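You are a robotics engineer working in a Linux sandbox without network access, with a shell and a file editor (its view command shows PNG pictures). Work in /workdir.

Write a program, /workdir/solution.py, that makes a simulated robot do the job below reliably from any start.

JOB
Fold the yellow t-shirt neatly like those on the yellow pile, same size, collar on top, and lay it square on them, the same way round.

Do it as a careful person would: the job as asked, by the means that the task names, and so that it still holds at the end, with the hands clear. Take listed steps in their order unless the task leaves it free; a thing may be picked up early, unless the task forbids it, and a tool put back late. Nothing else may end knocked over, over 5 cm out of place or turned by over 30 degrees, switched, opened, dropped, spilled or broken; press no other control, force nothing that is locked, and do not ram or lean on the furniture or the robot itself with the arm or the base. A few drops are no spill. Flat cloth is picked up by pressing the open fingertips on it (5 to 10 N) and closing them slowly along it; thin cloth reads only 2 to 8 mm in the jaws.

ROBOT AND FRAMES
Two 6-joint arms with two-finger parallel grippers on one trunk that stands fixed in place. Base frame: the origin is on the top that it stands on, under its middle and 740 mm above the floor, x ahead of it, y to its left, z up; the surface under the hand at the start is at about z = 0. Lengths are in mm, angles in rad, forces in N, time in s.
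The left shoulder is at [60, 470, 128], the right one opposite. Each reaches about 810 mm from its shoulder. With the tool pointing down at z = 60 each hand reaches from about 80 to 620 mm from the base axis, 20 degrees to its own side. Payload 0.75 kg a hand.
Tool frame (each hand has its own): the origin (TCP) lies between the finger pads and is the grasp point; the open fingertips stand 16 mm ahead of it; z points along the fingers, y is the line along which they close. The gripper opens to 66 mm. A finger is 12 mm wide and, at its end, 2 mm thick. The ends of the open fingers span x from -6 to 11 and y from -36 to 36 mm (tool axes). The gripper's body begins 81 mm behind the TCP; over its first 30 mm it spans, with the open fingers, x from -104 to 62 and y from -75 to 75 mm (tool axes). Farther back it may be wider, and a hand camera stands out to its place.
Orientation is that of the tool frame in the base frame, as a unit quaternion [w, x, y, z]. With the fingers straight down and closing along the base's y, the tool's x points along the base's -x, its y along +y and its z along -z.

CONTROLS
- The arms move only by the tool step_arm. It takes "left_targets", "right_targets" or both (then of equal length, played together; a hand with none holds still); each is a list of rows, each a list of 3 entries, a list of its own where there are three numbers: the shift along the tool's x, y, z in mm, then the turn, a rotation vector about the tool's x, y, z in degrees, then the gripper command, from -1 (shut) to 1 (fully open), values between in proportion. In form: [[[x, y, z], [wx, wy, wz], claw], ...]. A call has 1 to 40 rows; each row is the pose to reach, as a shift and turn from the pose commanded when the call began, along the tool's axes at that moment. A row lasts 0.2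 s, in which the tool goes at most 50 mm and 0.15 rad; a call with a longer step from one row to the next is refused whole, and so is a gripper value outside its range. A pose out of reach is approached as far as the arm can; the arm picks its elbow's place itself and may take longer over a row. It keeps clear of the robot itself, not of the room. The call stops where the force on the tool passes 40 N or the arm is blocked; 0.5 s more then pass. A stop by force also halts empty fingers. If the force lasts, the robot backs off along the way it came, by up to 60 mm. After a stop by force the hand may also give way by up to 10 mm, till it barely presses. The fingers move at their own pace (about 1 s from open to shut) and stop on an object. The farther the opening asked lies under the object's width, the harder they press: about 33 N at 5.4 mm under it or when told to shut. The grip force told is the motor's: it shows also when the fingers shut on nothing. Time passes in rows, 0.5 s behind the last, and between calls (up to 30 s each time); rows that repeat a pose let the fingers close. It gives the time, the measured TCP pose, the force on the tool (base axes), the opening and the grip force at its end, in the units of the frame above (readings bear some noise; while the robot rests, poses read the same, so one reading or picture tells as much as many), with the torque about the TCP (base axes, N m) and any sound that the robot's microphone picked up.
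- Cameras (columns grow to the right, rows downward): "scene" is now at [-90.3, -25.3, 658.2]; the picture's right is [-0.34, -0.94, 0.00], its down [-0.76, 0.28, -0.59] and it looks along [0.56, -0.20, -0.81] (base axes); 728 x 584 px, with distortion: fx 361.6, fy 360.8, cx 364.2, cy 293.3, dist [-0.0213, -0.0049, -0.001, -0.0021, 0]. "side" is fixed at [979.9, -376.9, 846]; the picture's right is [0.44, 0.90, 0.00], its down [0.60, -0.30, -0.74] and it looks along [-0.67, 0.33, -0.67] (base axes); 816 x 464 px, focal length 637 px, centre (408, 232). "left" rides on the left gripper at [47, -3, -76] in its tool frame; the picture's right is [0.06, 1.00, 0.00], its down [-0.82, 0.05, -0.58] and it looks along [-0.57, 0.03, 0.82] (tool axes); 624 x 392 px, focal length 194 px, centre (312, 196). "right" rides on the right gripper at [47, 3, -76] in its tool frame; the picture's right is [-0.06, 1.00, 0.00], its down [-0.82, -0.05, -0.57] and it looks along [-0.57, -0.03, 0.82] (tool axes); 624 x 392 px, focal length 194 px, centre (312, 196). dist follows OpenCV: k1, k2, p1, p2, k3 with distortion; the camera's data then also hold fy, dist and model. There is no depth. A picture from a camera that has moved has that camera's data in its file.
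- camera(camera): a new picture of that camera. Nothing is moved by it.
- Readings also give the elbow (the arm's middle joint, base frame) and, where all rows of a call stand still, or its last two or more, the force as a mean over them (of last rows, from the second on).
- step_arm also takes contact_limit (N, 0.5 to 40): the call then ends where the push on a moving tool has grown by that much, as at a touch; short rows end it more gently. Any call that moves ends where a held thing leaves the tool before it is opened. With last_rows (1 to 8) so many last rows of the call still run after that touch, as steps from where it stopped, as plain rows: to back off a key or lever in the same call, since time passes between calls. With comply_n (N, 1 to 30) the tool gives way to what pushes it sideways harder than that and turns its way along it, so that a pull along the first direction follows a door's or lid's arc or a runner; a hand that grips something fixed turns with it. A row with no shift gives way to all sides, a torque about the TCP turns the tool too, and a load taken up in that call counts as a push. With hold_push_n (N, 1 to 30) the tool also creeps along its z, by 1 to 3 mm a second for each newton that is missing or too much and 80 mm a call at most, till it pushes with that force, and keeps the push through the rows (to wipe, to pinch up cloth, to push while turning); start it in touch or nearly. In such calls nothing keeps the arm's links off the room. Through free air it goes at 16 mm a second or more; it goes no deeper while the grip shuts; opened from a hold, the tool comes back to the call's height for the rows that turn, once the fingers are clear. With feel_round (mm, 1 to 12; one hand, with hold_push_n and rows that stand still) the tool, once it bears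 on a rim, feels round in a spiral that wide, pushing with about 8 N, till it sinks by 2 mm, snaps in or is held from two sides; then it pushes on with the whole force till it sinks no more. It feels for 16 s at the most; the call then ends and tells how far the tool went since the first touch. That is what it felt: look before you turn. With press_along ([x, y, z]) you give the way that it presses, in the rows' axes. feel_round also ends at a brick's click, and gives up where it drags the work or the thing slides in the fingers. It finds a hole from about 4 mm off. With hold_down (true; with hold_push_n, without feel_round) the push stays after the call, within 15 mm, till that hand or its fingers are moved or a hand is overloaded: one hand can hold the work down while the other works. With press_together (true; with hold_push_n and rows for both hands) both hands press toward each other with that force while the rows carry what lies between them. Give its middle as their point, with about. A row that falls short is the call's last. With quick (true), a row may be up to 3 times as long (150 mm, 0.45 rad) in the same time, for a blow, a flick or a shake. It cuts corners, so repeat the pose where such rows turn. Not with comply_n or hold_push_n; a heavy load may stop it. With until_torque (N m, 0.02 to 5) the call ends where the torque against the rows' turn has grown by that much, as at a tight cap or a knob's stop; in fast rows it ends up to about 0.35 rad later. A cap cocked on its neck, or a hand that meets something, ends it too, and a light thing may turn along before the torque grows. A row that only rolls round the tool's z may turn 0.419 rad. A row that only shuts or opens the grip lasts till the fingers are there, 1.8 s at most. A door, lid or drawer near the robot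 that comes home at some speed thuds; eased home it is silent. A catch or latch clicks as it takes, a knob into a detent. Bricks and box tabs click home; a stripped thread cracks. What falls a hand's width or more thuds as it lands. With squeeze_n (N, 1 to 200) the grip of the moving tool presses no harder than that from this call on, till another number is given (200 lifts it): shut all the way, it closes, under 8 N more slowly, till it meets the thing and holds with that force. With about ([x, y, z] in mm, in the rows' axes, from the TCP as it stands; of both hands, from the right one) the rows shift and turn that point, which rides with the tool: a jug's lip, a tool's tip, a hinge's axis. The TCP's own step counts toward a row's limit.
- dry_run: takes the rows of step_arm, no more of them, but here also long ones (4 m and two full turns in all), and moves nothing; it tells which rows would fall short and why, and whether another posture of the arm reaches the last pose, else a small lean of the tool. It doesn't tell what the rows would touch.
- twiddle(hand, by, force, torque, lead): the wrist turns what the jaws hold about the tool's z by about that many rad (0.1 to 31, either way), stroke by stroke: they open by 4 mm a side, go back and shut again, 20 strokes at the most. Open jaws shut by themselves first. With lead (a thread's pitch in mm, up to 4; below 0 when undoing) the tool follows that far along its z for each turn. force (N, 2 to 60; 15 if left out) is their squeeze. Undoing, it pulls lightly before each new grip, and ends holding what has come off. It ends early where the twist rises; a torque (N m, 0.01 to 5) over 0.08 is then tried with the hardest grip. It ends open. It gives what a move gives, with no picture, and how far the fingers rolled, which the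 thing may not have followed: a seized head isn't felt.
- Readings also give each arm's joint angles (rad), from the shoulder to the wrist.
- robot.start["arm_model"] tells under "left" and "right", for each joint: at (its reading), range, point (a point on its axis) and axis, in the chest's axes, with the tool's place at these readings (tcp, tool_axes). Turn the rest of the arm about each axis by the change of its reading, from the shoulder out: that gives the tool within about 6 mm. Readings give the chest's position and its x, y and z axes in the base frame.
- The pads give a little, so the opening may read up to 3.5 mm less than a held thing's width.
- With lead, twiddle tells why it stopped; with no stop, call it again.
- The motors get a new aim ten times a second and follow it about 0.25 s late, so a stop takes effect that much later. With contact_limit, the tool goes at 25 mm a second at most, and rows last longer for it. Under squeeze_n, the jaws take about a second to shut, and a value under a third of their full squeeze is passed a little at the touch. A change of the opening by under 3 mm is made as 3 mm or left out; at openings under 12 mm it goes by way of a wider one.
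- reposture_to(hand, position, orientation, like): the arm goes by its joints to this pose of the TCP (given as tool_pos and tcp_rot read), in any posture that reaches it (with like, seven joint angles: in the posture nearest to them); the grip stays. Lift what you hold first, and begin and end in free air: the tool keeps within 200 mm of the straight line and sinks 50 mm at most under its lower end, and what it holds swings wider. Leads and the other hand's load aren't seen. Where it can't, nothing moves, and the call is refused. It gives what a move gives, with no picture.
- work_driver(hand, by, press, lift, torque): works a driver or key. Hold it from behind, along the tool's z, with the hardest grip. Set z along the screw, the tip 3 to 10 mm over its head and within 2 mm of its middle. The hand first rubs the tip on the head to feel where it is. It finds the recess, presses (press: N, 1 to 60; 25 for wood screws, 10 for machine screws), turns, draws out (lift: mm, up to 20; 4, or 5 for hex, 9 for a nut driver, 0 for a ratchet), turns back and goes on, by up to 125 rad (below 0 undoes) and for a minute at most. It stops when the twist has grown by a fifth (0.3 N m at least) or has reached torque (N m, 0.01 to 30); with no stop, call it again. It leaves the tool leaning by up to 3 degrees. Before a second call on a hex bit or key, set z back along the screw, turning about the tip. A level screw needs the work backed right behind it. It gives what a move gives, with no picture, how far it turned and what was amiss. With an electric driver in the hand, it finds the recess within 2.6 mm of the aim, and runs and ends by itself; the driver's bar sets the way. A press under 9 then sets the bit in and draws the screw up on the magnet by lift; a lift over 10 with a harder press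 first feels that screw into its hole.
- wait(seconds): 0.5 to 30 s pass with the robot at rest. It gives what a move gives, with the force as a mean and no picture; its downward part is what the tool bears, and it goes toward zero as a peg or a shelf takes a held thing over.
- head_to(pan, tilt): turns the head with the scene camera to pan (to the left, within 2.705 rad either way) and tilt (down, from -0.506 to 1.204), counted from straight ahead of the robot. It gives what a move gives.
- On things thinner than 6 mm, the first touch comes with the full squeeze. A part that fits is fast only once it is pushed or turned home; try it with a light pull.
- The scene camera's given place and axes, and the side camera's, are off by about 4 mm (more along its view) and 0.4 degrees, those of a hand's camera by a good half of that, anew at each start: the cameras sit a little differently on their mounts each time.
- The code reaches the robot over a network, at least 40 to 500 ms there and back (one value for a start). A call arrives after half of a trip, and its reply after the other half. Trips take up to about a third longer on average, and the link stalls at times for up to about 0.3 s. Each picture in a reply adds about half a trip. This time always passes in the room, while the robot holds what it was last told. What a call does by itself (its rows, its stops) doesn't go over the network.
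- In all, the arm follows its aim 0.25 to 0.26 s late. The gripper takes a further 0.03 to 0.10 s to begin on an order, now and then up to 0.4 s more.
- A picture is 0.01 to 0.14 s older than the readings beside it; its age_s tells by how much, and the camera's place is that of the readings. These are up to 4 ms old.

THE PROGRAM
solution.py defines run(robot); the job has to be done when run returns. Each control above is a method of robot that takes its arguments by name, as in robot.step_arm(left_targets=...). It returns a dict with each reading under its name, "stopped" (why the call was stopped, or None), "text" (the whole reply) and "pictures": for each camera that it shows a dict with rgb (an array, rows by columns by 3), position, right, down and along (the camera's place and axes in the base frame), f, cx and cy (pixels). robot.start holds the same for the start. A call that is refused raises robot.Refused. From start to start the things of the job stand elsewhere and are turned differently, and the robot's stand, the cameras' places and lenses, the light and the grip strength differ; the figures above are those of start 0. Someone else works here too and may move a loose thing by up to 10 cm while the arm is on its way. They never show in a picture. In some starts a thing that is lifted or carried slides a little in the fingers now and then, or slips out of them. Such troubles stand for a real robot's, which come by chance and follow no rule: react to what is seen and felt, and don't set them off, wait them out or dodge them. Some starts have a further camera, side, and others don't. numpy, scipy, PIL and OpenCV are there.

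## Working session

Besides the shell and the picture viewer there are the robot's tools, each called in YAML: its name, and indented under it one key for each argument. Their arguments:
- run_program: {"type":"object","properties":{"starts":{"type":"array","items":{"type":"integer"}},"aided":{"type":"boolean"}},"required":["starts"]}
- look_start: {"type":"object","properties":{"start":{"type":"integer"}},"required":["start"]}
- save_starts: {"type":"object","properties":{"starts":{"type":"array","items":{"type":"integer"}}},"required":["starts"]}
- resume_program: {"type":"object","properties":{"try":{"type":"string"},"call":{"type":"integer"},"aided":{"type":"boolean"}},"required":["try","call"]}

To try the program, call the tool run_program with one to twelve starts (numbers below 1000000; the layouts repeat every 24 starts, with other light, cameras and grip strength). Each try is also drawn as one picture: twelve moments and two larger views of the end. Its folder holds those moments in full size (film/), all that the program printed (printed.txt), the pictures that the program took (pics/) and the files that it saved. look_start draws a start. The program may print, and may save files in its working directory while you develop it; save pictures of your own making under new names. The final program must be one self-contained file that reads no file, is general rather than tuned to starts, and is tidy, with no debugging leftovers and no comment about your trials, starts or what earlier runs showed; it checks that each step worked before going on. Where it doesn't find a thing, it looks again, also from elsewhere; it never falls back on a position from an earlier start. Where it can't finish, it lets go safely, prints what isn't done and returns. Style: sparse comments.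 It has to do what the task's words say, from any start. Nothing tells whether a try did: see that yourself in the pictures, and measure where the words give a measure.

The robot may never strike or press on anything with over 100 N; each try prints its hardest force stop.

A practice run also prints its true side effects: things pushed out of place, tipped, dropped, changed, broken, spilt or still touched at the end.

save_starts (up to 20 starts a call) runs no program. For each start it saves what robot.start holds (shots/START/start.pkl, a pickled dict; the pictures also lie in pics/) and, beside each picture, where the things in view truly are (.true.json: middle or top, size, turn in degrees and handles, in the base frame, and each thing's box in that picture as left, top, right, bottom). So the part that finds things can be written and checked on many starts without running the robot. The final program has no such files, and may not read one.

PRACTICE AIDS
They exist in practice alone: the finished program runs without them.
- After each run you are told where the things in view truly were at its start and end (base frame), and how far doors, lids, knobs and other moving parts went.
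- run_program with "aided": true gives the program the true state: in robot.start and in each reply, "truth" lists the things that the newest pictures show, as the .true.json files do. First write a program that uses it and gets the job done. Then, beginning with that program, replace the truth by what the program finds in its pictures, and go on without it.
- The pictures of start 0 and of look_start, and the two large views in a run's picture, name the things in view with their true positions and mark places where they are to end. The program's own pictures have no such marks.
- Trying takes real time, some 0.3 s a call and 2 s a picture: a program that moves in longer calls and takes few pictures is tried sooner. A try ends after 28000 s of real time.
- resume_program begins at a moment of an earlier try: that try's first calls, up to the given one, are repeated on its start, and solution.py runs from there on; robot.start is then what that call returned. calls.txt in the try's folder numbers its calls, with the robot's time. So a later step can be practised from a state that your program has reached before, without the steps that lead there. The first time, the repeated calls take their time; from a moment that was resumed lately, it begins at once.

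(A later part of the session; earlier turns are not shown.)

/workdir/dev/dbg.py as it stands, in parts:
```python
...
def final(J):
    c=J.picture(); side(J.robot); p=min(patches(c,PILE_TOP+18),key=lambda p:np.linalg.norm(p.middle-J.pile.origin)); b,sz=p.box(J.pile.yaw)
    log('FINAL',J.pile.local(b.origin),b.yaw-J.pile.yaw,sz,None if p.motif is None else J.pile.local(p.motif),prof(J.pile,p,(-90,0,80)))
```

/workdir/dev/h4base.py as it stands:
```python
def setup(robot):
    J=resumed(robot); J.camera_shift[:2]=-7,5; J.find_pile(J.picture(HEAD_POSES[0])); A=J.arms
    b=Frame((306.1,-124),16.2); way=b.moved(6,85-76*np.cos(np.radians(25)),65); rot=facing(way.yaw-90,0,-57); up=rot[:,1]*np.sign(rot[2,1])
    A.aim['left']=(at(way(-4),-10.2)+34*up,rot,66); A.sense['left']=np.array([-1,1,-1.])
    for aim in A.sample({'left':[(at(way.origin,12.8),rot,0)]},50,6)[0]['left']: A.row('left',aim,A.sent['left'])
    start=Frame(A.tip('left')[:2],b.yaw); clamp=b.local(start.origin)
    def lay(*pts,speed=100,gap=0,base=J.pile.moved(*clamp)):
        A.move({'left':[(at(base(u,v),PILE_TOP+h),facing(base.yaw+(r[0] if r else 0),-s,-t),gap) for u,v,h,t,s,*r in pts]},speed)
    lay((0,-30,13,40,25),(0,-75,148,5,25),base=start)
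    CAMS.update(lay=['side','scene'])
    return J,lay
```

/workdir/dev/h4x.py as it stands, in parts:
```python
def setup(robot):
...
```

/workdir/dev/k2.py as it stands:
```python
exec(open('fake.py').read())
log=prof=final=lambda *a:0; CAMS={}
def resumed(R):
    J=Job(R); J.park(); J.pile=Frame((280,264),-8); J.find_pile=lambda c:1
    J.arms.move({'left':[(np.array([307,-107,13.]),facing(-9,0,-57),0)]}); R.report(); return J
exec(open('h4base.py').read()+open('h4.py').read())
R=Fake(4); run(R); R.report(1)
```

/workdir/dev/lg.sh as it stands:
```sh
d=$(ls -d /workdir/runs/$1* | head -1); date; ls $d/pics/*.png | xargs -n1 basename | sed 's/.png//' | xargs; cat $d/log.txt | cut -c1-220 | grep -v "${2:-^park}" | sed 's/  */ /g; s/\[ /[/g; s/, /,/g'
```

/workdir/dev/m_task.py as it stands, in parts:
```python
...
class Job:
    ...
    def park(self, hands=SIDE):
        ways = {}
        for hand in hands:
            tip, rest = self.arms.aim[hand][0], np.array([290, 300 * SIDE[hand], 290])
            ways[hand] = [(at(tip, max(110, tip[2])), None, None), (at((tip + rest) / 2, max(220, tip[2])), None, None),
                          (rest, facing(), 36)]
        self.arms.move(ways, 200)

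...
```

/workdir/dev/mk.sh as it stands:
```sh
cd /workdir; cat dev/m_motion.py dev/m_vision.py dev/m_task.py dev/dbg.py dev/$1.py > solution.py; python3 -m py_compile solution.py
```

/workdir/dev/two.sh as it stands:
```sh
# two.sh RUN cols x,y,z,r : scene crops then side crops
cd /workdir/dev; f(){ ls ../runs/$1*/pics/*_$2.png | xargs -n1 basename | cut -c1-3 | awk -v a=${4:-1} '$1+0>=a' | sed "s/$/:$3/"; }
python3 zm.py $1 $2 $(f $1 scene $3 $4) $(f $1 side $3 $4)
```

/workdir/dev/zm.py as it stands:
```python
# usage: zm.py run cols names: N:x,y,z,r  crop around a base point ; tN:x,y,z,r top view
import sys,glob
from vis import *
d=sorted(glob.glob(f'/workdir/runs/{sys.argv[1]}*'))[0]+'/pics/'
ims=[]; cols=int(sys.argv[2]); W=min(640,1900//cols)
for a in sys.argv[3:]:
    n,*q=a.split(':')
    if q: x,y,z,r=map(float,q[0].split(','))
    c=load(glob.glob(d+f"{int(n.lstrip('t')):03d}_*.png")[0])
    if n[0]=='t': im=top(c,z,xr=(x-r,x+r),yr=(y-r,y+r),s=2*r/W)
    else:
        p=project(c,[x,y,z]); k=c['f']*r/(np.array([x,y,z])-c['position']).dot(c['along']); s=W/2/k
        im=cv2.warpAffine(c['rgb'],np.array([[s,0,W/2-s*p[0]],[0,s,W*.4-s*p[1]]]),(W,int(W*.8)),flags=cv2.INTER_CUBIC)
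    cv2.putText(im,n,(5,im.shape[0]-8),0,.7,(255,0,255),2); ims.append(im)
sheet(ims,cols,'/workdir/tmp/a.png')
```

```bash
cd /workdir/dev; bash lg.sh 028 | tail -30; bash two.sh 028 4 250,255,70,170 113
```

```text
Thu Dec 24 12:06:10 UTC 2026
112_scene 119_side 120_scene 122_side 123_scene 125_side 126_scene 128_side 129_scene
pile <[280.1 264.4] -7.5> <[269.5 254.9] -8.5> [207.6 186.1] 144.0
lay t133.7 w73 | l [330 -174 190] e[0 4 5] F[14 -22 2] op 8.1 18 
 T [[337,-135,137],[363,-131,123],[338,-152,207],[339,-191,111],[364,-110,144]] 239.0
lay t137.1 w98 | l [275 160 190] e[0 4 3] F[12 -13 2] op 8.1 18 
 T [[329,199,158],[344,188,135],[288,160,209],[268,177,106],[366,162,166]] 254.0
lay t141.4 w143 | l [291 284 58] e[0 3 4] F[1 -1 4] op 8.1 19 
 T [[354,274,43],[358,232,43],[311,297,69],[266,219,45],[382,251,47]] 97.0
lay t142.7 w157 | l [291 284 72] e[-2 4 -2] F[7 -1 -8] op 44.1 0 
lay t144.1 w170 | l [248 297 72] e[-3 1 2] F[11 -2 -7] op 44.1 0 
 T [[354,273,43],[357,232,43],[303,300,67],[265,220,45],[380,254,47]] 93.0
lay t145.4 w187 | l [209 308 72] e[-3 1 1] F[11 0 -9] op 44.1 0 
 T [[335,278,43],[348,248,43],[276,314,54],[252,232,47],[364,280,44]] 88.0
lay t146.7 w206 | l [170 322 72] e[-2 0 2] F[11 -1 -9] op 44.1 0 
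 T [[305,292,43],[331,267,43],[250,321,55],[225,244,50],[342,302,43]] 85.0
lay t148.2 w222 | l [139 354 72] e[-1 1 0] F[10 -1 -10] op 44.1 0 
 T [[274,305,43],[318,283,43],[232,330,55],[186,270,50],[324,320,43]] 77.0
lay t149.2 w231 | l [153 382 152] e[-16 -23 -79] F[9 -3 -10] op 44.1 0 
 ["left hand out of reach,approached as far as the arm can: row 1 (row 1: the arm would meet the robot's body; short by 12.0 mm and 0.07 rad)"]
 T [[273,305,43],[317,283,43],[232,330,55],[182,273,50],[324,320,43]] 77.0
WHY left hand out of reach,approached as far as the arm can
TROUBLE a move ended early (left hand out of reach,approached as far as the arm can)
```

View /workdir/tmp/a.png

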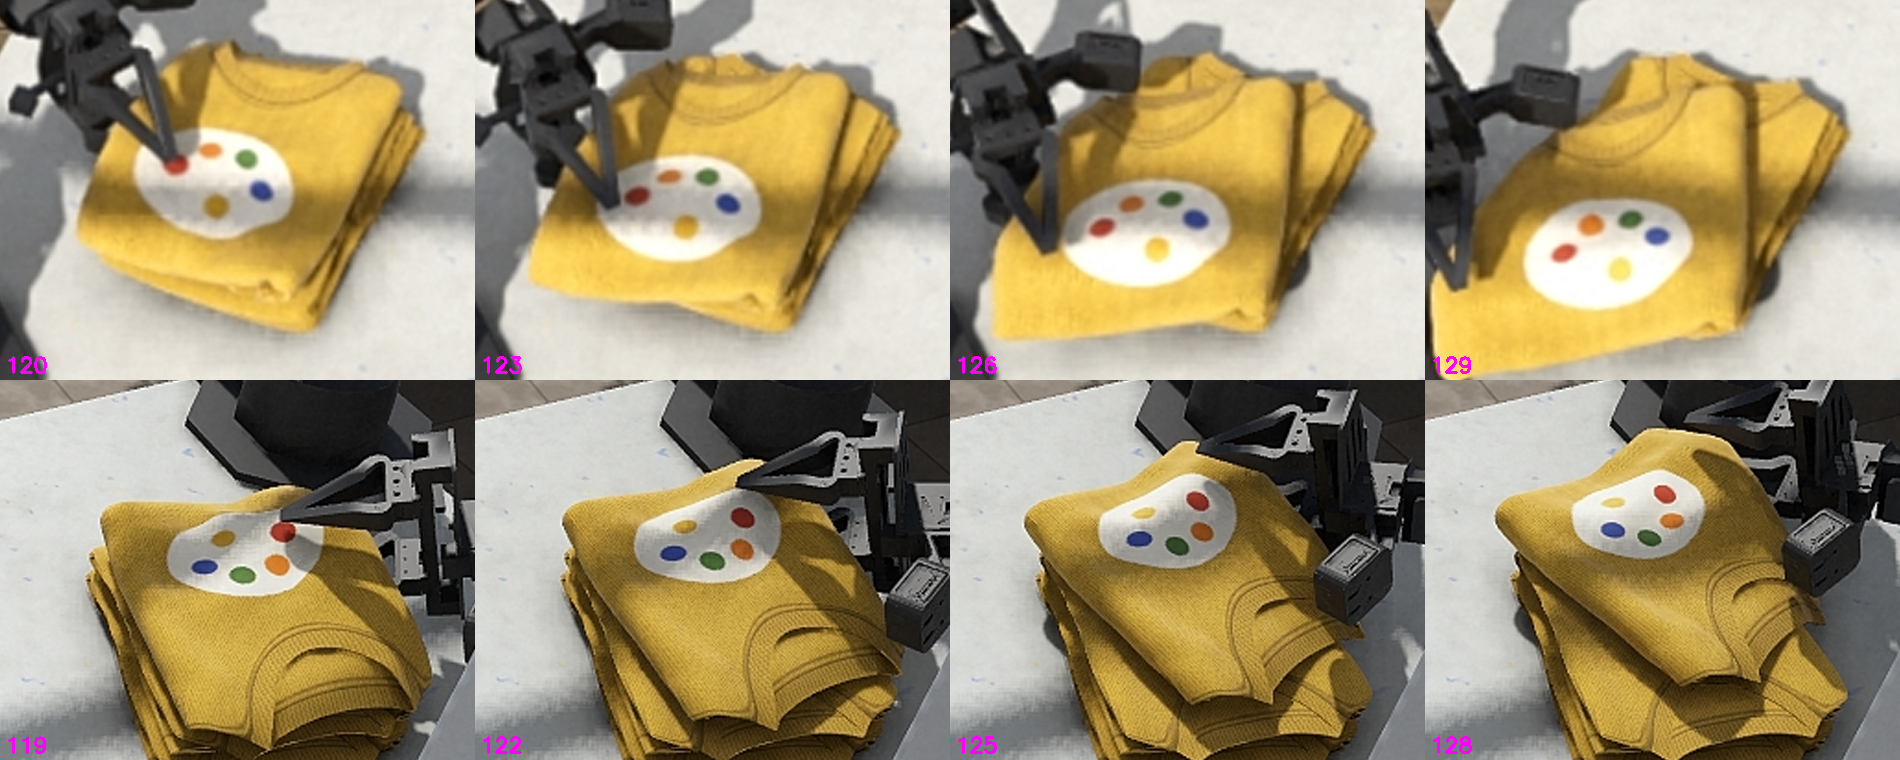

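```bash
cd /workdir/dev; ls ../runs/028_start4/pics | grep png | tail -12; ls ../runs/028_start4/film; cat two.sh; cat zm.py; cat dbg.py
```

```text
112_scene.png
119_side.png
120_scene.png
122_side.png
123_scene.png
125_side.png
126_scene.png
128_side.png
129_scene.png
00_124s.png
01_130s.png
02_130s.png
03_141s.png
04_144s.png
05_144s.png
06_145s.png
07_145s.png
08_147s.png
09_148s.png
10_148s.png
11_149s.png
# two.sh RUN cols x,y,z,r : scene crops then side crops
cd /workdir/dev; f(){ ls ../runs/$1*/pics/*_$2.png | xargs -n1 basename | cut -c1-3 | awk -v a=${4:-1} '$1+0>=a' | sed "s/$/:$3/"; }
python3 zm.py $1 $2 $(f $1 scene $3 $4) $(f $1 side $3 $4)
# usage: zm.py run cols names: N:x,y,z,r  crop around a base point ; tN:x,y,z,r top view
import sys,glob
from vis import *
d=sorted(glob.glob(f'/workdir/runs/{sys.argv[1]}*'))[0]+'/pics/'
ims=[]; cols=int(sys.argv[2]); W=min(640,1900//cols)
for a in sys.argv[3:]:
    n,*q=a.split(':')
    if q: x,y,z,r=map(float,q[0].split(','))
    c=load(glob.glob(d+f"{int(n.lstrip('t')):03d}_*.png")[0])
    if n[0]=='t': im=top(c,z,xr=(x-r,x+r),yr=(y-r,y+r),s=2*r/W)
    else:
        p=project(c,[x,y,z]); k=c['f']*r/(np.array([x,y,z])-c['position']).dot(c['along']); s=W/2/k
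        im=cv2.warpAffine(c['rgb'],np.array([[s,0,W/2-s*p[0]],[0,s,W*.4-s*p[1]]]),(W,int(W*.8)),flags=cv2.INTER_CUBIC)
    cv2.putText(im,n,(5,im.shape[0]-8),0,.7,(255,0,255),2); ims.append(im)
sheet(ims,cols,'/workdir/tmp/a.png')


import time, json, sys
T0=time.time(); LOG=open('log.txt','w'); HOV=open('hover.txt','w'); CAMS={}
np.set_printoptions(precision=1,suppress=True)
def log(*a): print(*a,file=LOG,flush=True)
Frame.__repr__=lambda s:f'<{s.origin} {s.yaw:.1f}>'
_play=Arms.play
def play(s,hands):
    f=sys._getframe(2)
    while f.f_code.co_name in ('carry','move'): f=f.f_back
    tag=f.f_code.co_name
    try: why=_play(s,hands)
    finally:
        r=s.reply
        log(f"{tag} t{r['t']:.1f} w{time.time()-T0:.0f}",*[f"| {h[0]} {s.aim[h][0].round().astype(int)} e{(s.tip(h)-s.aim[h][0]).round().astype(int)} F{np.round(r[h+'_contact_force']).astype(int)} op {r[h+'_opening']} {r[h+'_gripper_force']:.0f}" for h in hands],r['stopped'] or '')
        extra=[l for l in r['text'].split('\n') if not l.startswith(('t:','left_','right_','chest','head','truth')) and 'allow a turn' not in l]
        if extra: log('   ',extra)
        for t in r.get('truth',[]):
            if t['name']=='yellow t-shirt':
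                q=np.array(t['own_corners']+[t['neck']]).astype(int)
                if np.abs(q-getattr(s,'lastq',0)).max()>3: log('      T',q.tolist(),t['top_z']); s.lastq=q
    for c in CAMS.get(tag,()):
        try: s.robot.camera(camera=c)
        except s.robot.Refused: pass
    if why: log('WHY',why)
    return why
Arms.play=play
_picture=Job.picture
def picture(s,*a,**k):
    c=_picture(s,*a,**k); s.n=getattr(s,'n',0)+1
    import pickle; pickle.dump((sys._getframe(1).f_code.co_name,c,{h:s.arms.pose(h)+(s.arms.opening(h),) for h in SIDE}),open(f'view{s.n:02d}.pkl','wb'))
    return c
Job.picture=picture
def resumed(robot):
    if 'left_tool_pos' not in robot.start: robot.start=robot.wait(seconds=0.5)
    J=Job(robot); A=J.arms
    for h,k in SIDE.items():
        p=np.array([290,300.*k,290])
        if np.linalg.norm(A.tip(h)-p)<25:
            A.aim[h]=(p,facing(),A.aim[h][2]); A.sense[h]=np.array([0,0,-1.]); A.sent[h]=A.lead(h,p,facing())
    return J
_ti=Trouble.__init__
def ti(s,*a): log('TROUBLE',*a); _ti(s,*a)
Trouble.__init__=ti
def prof(s,p,us):
    L=s.local(p.points); return [(u,int(L[abs(L[:,0]-u)<8,1].min(initial=0)),int(L[abs(L[:,0]-u)<8,1].max(initial=0))) for u in us],'u',[(v,int(L[abs(L[:,1]-v)<8,0].min(initial=999)),int(L[abs(L[:,1]-v)<8,0].max(initial=0))) for v in (-70,0,70)]
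def side(robot):
    try: robot.camera(camera='side')
    except robot.Refused: pass
def final(J):
    c=J.picture(); side(J.robot); p=min(patches(c,PILE_TOP+18),key=lambda p:np.linalg.norm(p.middle-J.pile.origin)); b,sz=p.box(J.pile.yaw)
    log('FINAL',J.pile.local(b.origin),b.yaw-J.pile.yaw,sz,None if p.motif is None else J.pile.local(p.motif),prof(J.pile,p,(-90,0,80)))
```

```bash
cd /workdir/dev; python3 -c "
import cv2,numpy as np
fs=['03_141s','04_144s','05_144s','06_145s']
ims=[cv2.imread(f'../runs/028_start4/film/{f}.png') for f in fs]
print([i.shape for i in ims])
cv2.imwrite('../tmp/a.png',np.vstack([np.hstack(ims[:2]),np.hstack(ims[2:])]))
"
```

```text
[(400, 640, 3), (400, 640, 3), (400, 640, 3), (400, 640, 3)]
```

View /workdir/tmp/a.png

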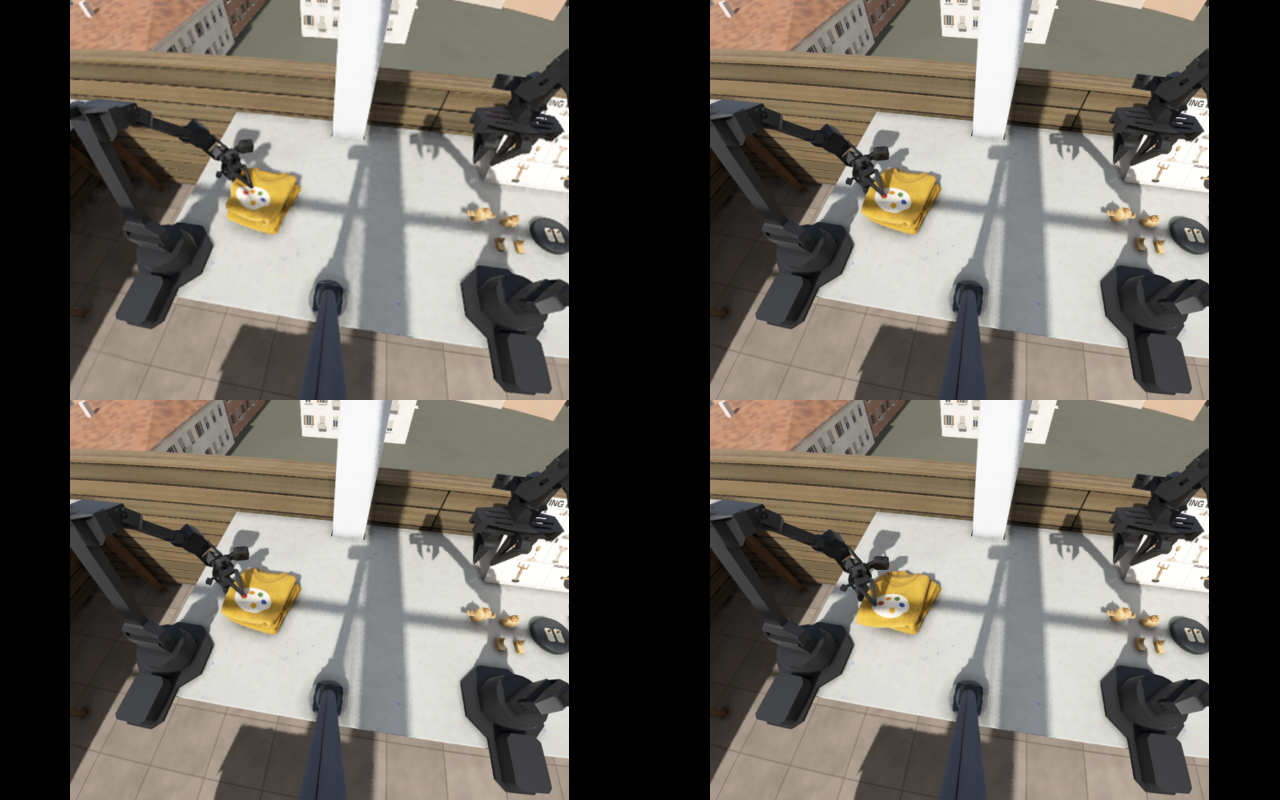

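```bash
cd /workdir/dev; ls ../runs/027_start4/pics | grep png | tail -14 | tr '\n' ' '; echo; ls ../runs/021_start4/pics | grep png | tail -24| tr '\n' ' '; bash two.sh 021 6 280,230,90,170 113
```

```text
122_side.png 123_scene.png 125_side.png 126_scene.png 128_side.png 129_scene.png 131_side.png 132_scene.png 134_side.png 135_scene.png 137_side.png 138_scene.png 140_scene.png 141_side.png 
121_scene.png 123_side.png 124_scene.png 126_side.png 127_scene.png 129_side.png 130_scene.png 132_side.png 133_scene.png 135_scene.png 136_side.png 138_side.png 140_side.png 142_side.png 144_scene.png 145_side.png 147_side.png 149_side.png 151_side.png 153_side.png 156_side.png 158_side.png 160_scene.png 161_side.png 
```

View /workdir/tmp/a.png

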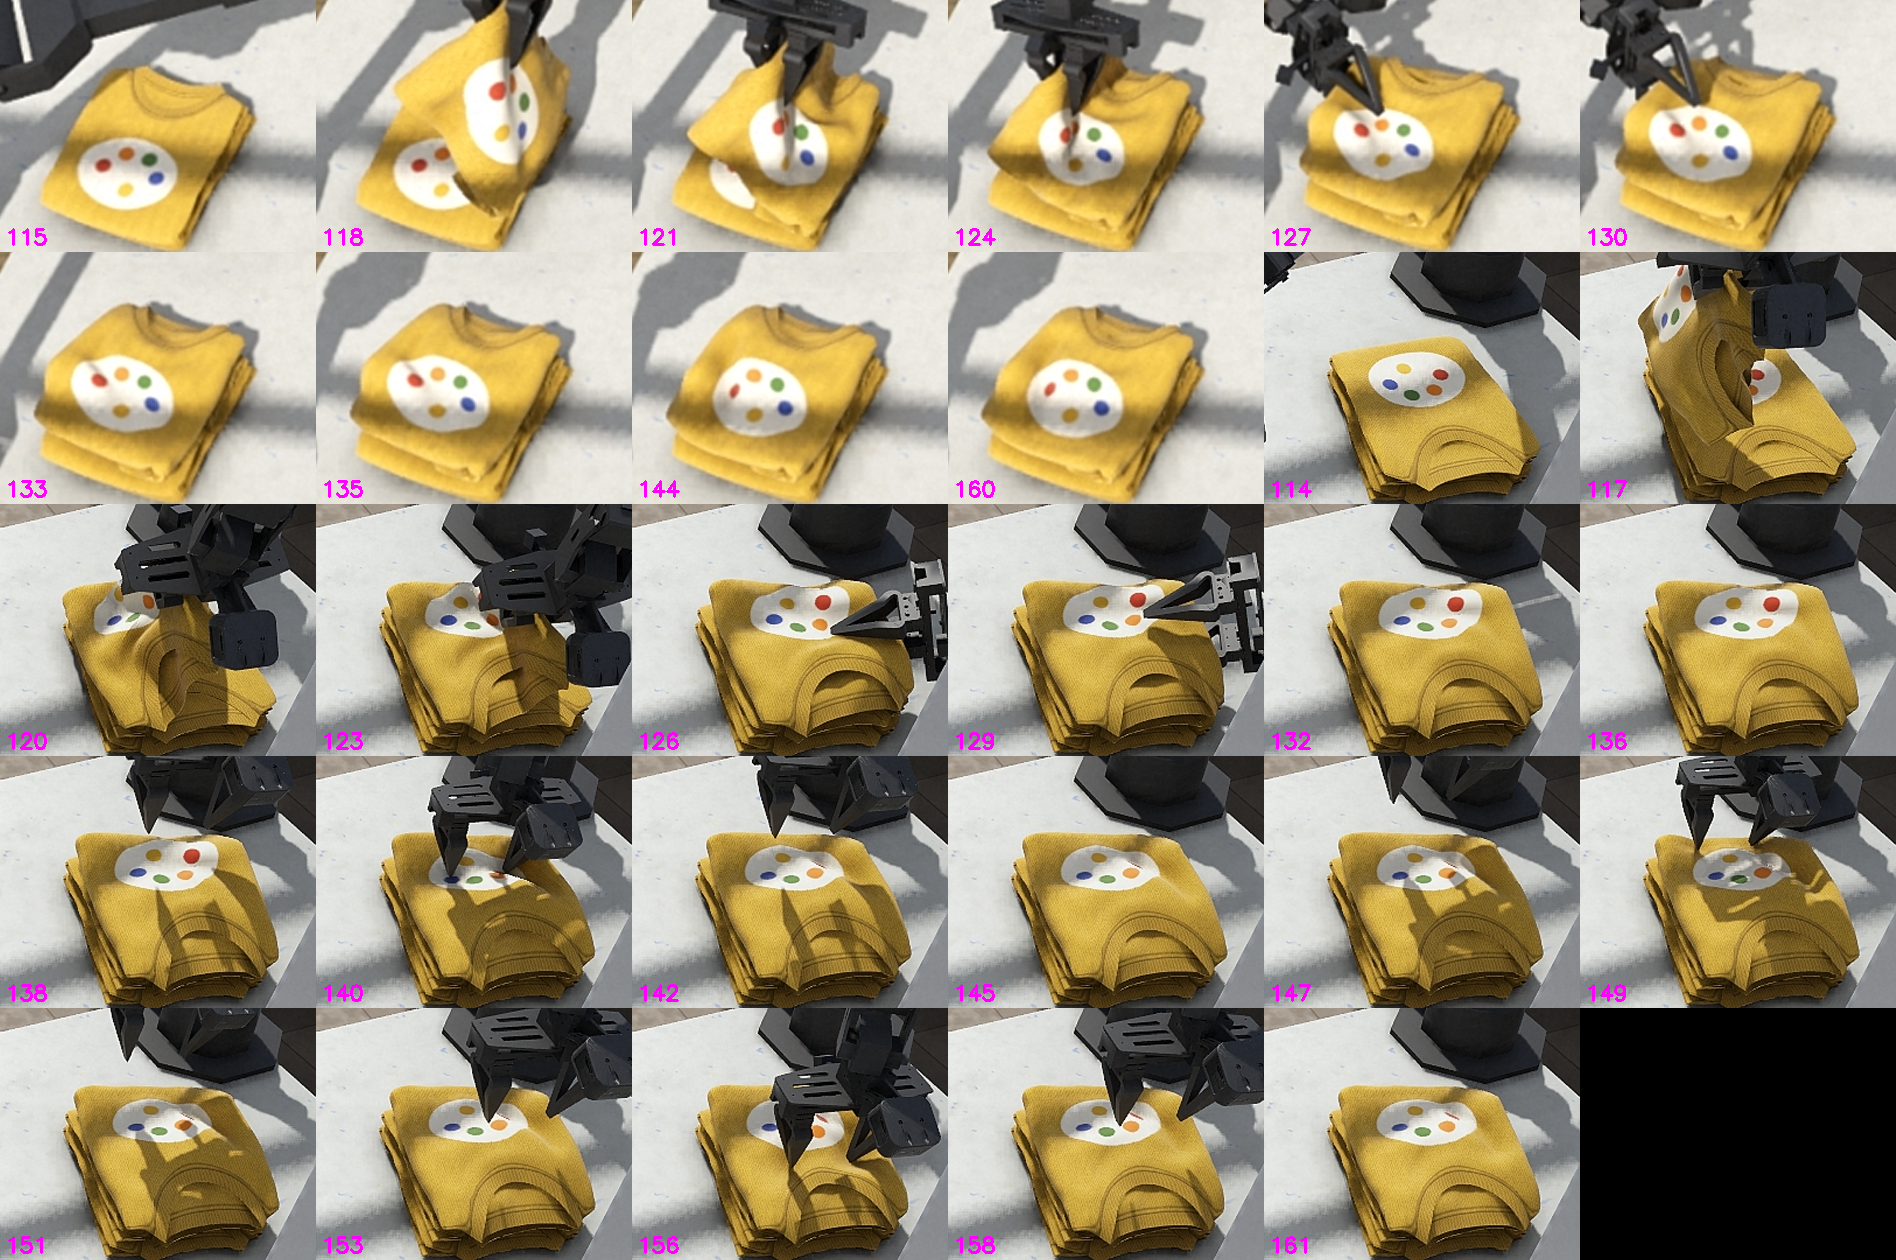

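```bash
cd /workdir/dev
cat > h4.py <<'E'
def run(robot):
    J,lay=setup(robot); CAMS.clear()
    lay((0,-130,148,0,25),speed=130)
    lay((0,-113,100,-5,25),(0,-65,65,-5,25),(0,-17,30,0,25),(0,-5,16,65,25))
    CAMS.update(lay=['left'])
    lay((0,-5,30,65,25),gap=44); CAMS.update(lay=['side','scene','left'])
    lay((-58,12,30,65,35),gap=44,speed=70)
    lay((-58,50,28,65,35),gap=44,speed=70)
    lay((-45,100,28,65,35),gap=44,speed=70)
    CAMS.update(lay=['left'])
    lay((0,120,40,65,0),gap=66,speed=70)
    CAMS.clear(); J.park(['left'])
    final(J)
E
cat h4base.py h4.py > h4x.py; bash mk.sh h4x; python3 k2.py | tail -12
```

```text
    ('lay', 'left') 62 [-61.  21.  38. -71.  37. -71. 299.] [ 23.  63. 121. -10. 107.  59. 573.  16.   0.]
    ('park', 'left') 15 [-38.  -9.  77. -57.  89. -37. 306.] [ 23.  17. 119.   0. 103.  54. 475.   8.   0.]
```

resume_program:
  try: "020_start4"
  call: 86
  aided: true

```text
start 4: the program ran to its end; ended at 153 s after 24 calls; force stops 0; side effects: none; picture: runs/029_start4/film.png
truly, at the start (base frame, mm): yellow t-shirt middle [409.0, -70.0, 2.0], its own corners (two of the hem, then the upper outer ends) [[181.0, 100.0, 2.0], [175.0, -232.0, 2.0], [519.0, -324.0, 3.0], [528.0, 180.0, 3.0]], the middle of its top edge [612.0, -74.0, 2.0], 100% lying open; folded yellow t-shirt middle [283.0, 255.0, 31.0], turned -99.0 degrees; folded yellow t-shirt middle [291.0, 241.0, 10.0], turned -102.0 degrees; wooden chest middle [324.0, -455.0, 39.0], turned -90.0 degrees; wooden foot middle [239.0, -510.0, 17.0], turned -90.0 degrees
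truly, at the end (base frame, mm): yellow t-shirt middle [266.0, 264.0, 56.0], its own corners (two of the hem, then the upper outer ends) [[347.0, 269.0, 43.0], [354.0, 232.0, 43.0], [296.0, 303.0, 56.0], [255.0, 231.0, 47.0]], the middle of its top edge [375.0, 261.0, 45.0], 27% lying open; folded yellow t-shirt middle [283.0, 255.0, 31.0], turned -99.0 degrees; folded yellow t-shirt middle [291.0, 241.0, 10.0], turned -102.0 degrees; wooden chest middle [324.0, -455.0, 39.0], turned -90.0 degrees; wooden foot middle [239.0, -510.0, 17.0], turned -90.0 degrees; wooden pelvis middle [325.0, -560.0, 27.0], turned -90.0 degrees; wooden foot middle [239.0, -570.0, 17.0], turned -90.0 degrees
```

```bash
cd /workdir/dev; bash lg.sh 029 | tail -22; bash two.sh 029 4 270,255,70,160 113
```

```text
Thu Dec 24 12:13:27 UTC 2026
112_scene 118_left 120_side 121_scene 122_left 124_side 125_scene 126_left 128_side 129_scene 130_left 132_left 134_scene 135_side
pile <[280.1 264.4] -7.5> <[269.5 254.9] -8.5> [207.6 186.1] 144.0
lay t133.7 w109 | l [330 -174 190] e[0 4 5] F[14 -22 2] op 8.1 18 
 T [[337,-135,137],[363,-131,123],[338,-152,207],[339,-191,111],[364,-110,144]] 239.0
lay t136.9 w143 | l [274 155 190] e[1 1 4] F[13 -13 2] op 8.1 18 
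 T [[329,192,158],[344,181,136],[289,153,209],[269,170,107],[366,154,166]] 255.0
lay t141.2 w204 | l [291 279 58] e[0 3 4] F[2 -1 4] op 8.1 19 
 T [[353,268,43],[357,225,43],[311,292,69],[267,213,45],[383,247,47]] 95.0
lay t142.5 w219 | l [291 279 72] e[-2 4 -2] F[9 -2 -8] op 44.1 0 
lay t144.1 w242 | l [236 303 72] e[-1 1 2] F[10 0 -10] op 44.1 0 
 T [[350,267,43],[354,231,43],[294,302,57],[262,220,45],[376,260,45]] 87.0
lay t145.5 w262 | l [240 341 70] e[-3 2 3] F[-11 -2 3] op 44.1 0 
 T [[347,269,43],[354,232,43],[296,303,56],[255,231,47],[375,261,45]] 83.0
lay t147.1 w284 | l [260 389 70] e[-2 0 2] F[-10 -2 3] op 44.1 0 
lay t148.9 w290 | l [307 402 82] e[-6 2 2] F[10 6 -6] op 65.5 0 
FINAL [-15.7 -5.2] -1.0 [208.5 206.9] [-37.2 9.2] ([(-90,-102,95),(0,-114,103),(80,-91,88)],'u',[(-70,-123,97),(0,-120,83),(70,-117,80)])
```

View /workdir/tmp/a.png

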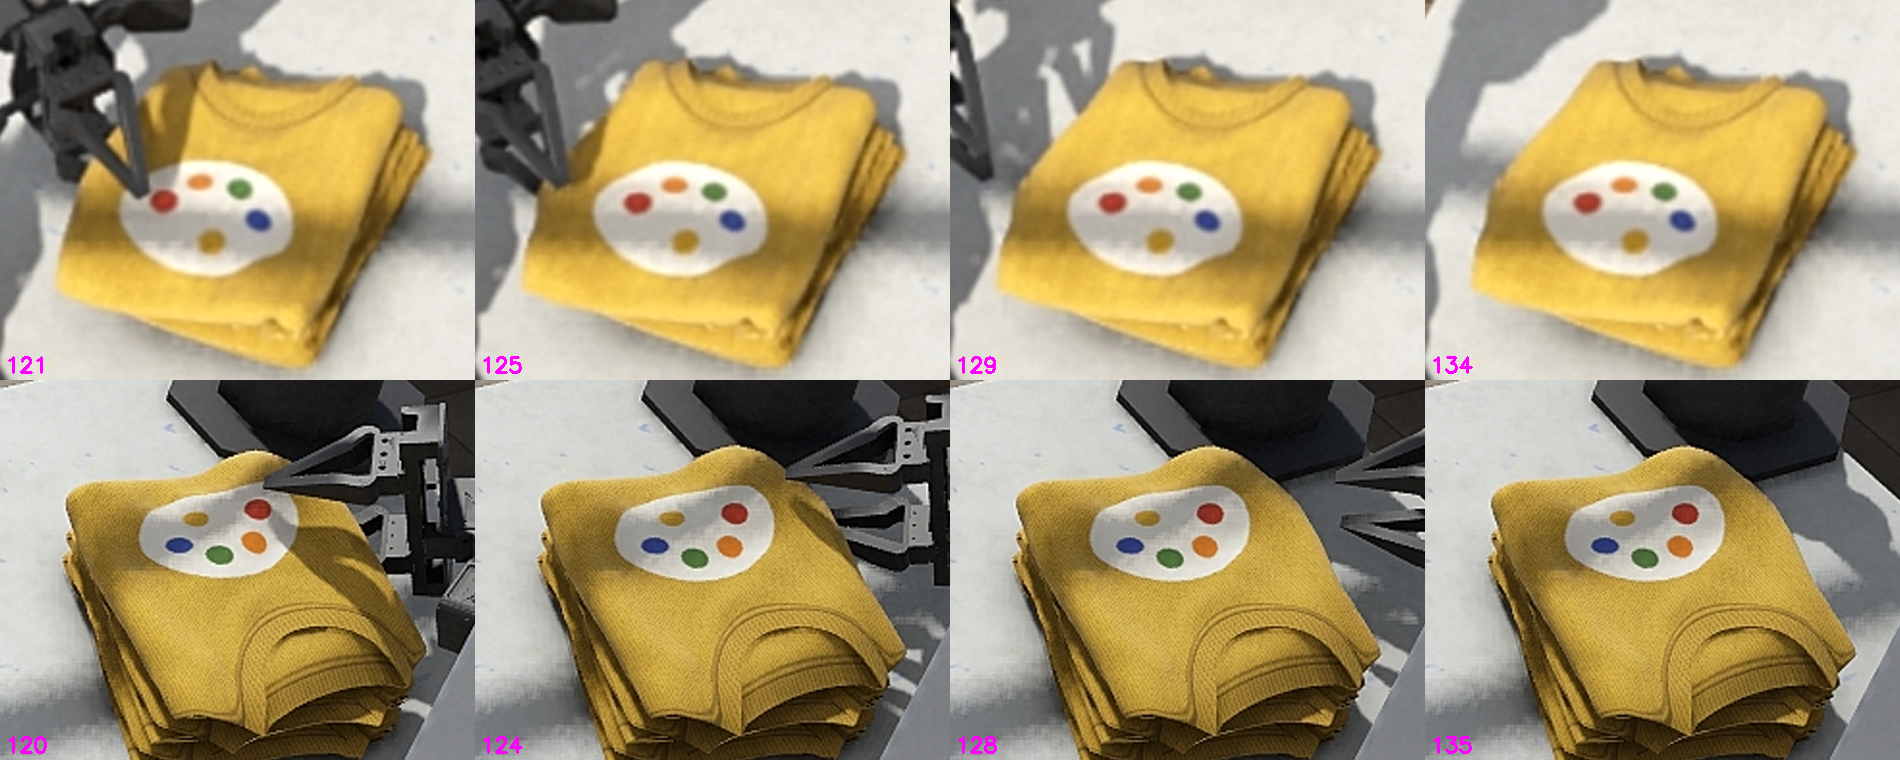

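```bash
cd /workdir/dev; python3 -c "
import cv2,numpy as np
ims=[cv2.resize(cv2.imread(f'../runs/029_start4/pics/{f}_left.png'),None,fx=1.45,fy=1.45,interpolation=cv2.INTER_CUBIC) for f in (118,122,130,132)]
cv2.imwrite('../tmp/a.png',np.vstack([np.hstack(ims[:2]),np.hstack(ims[2:])]))
"
```

```text
(no output)
```

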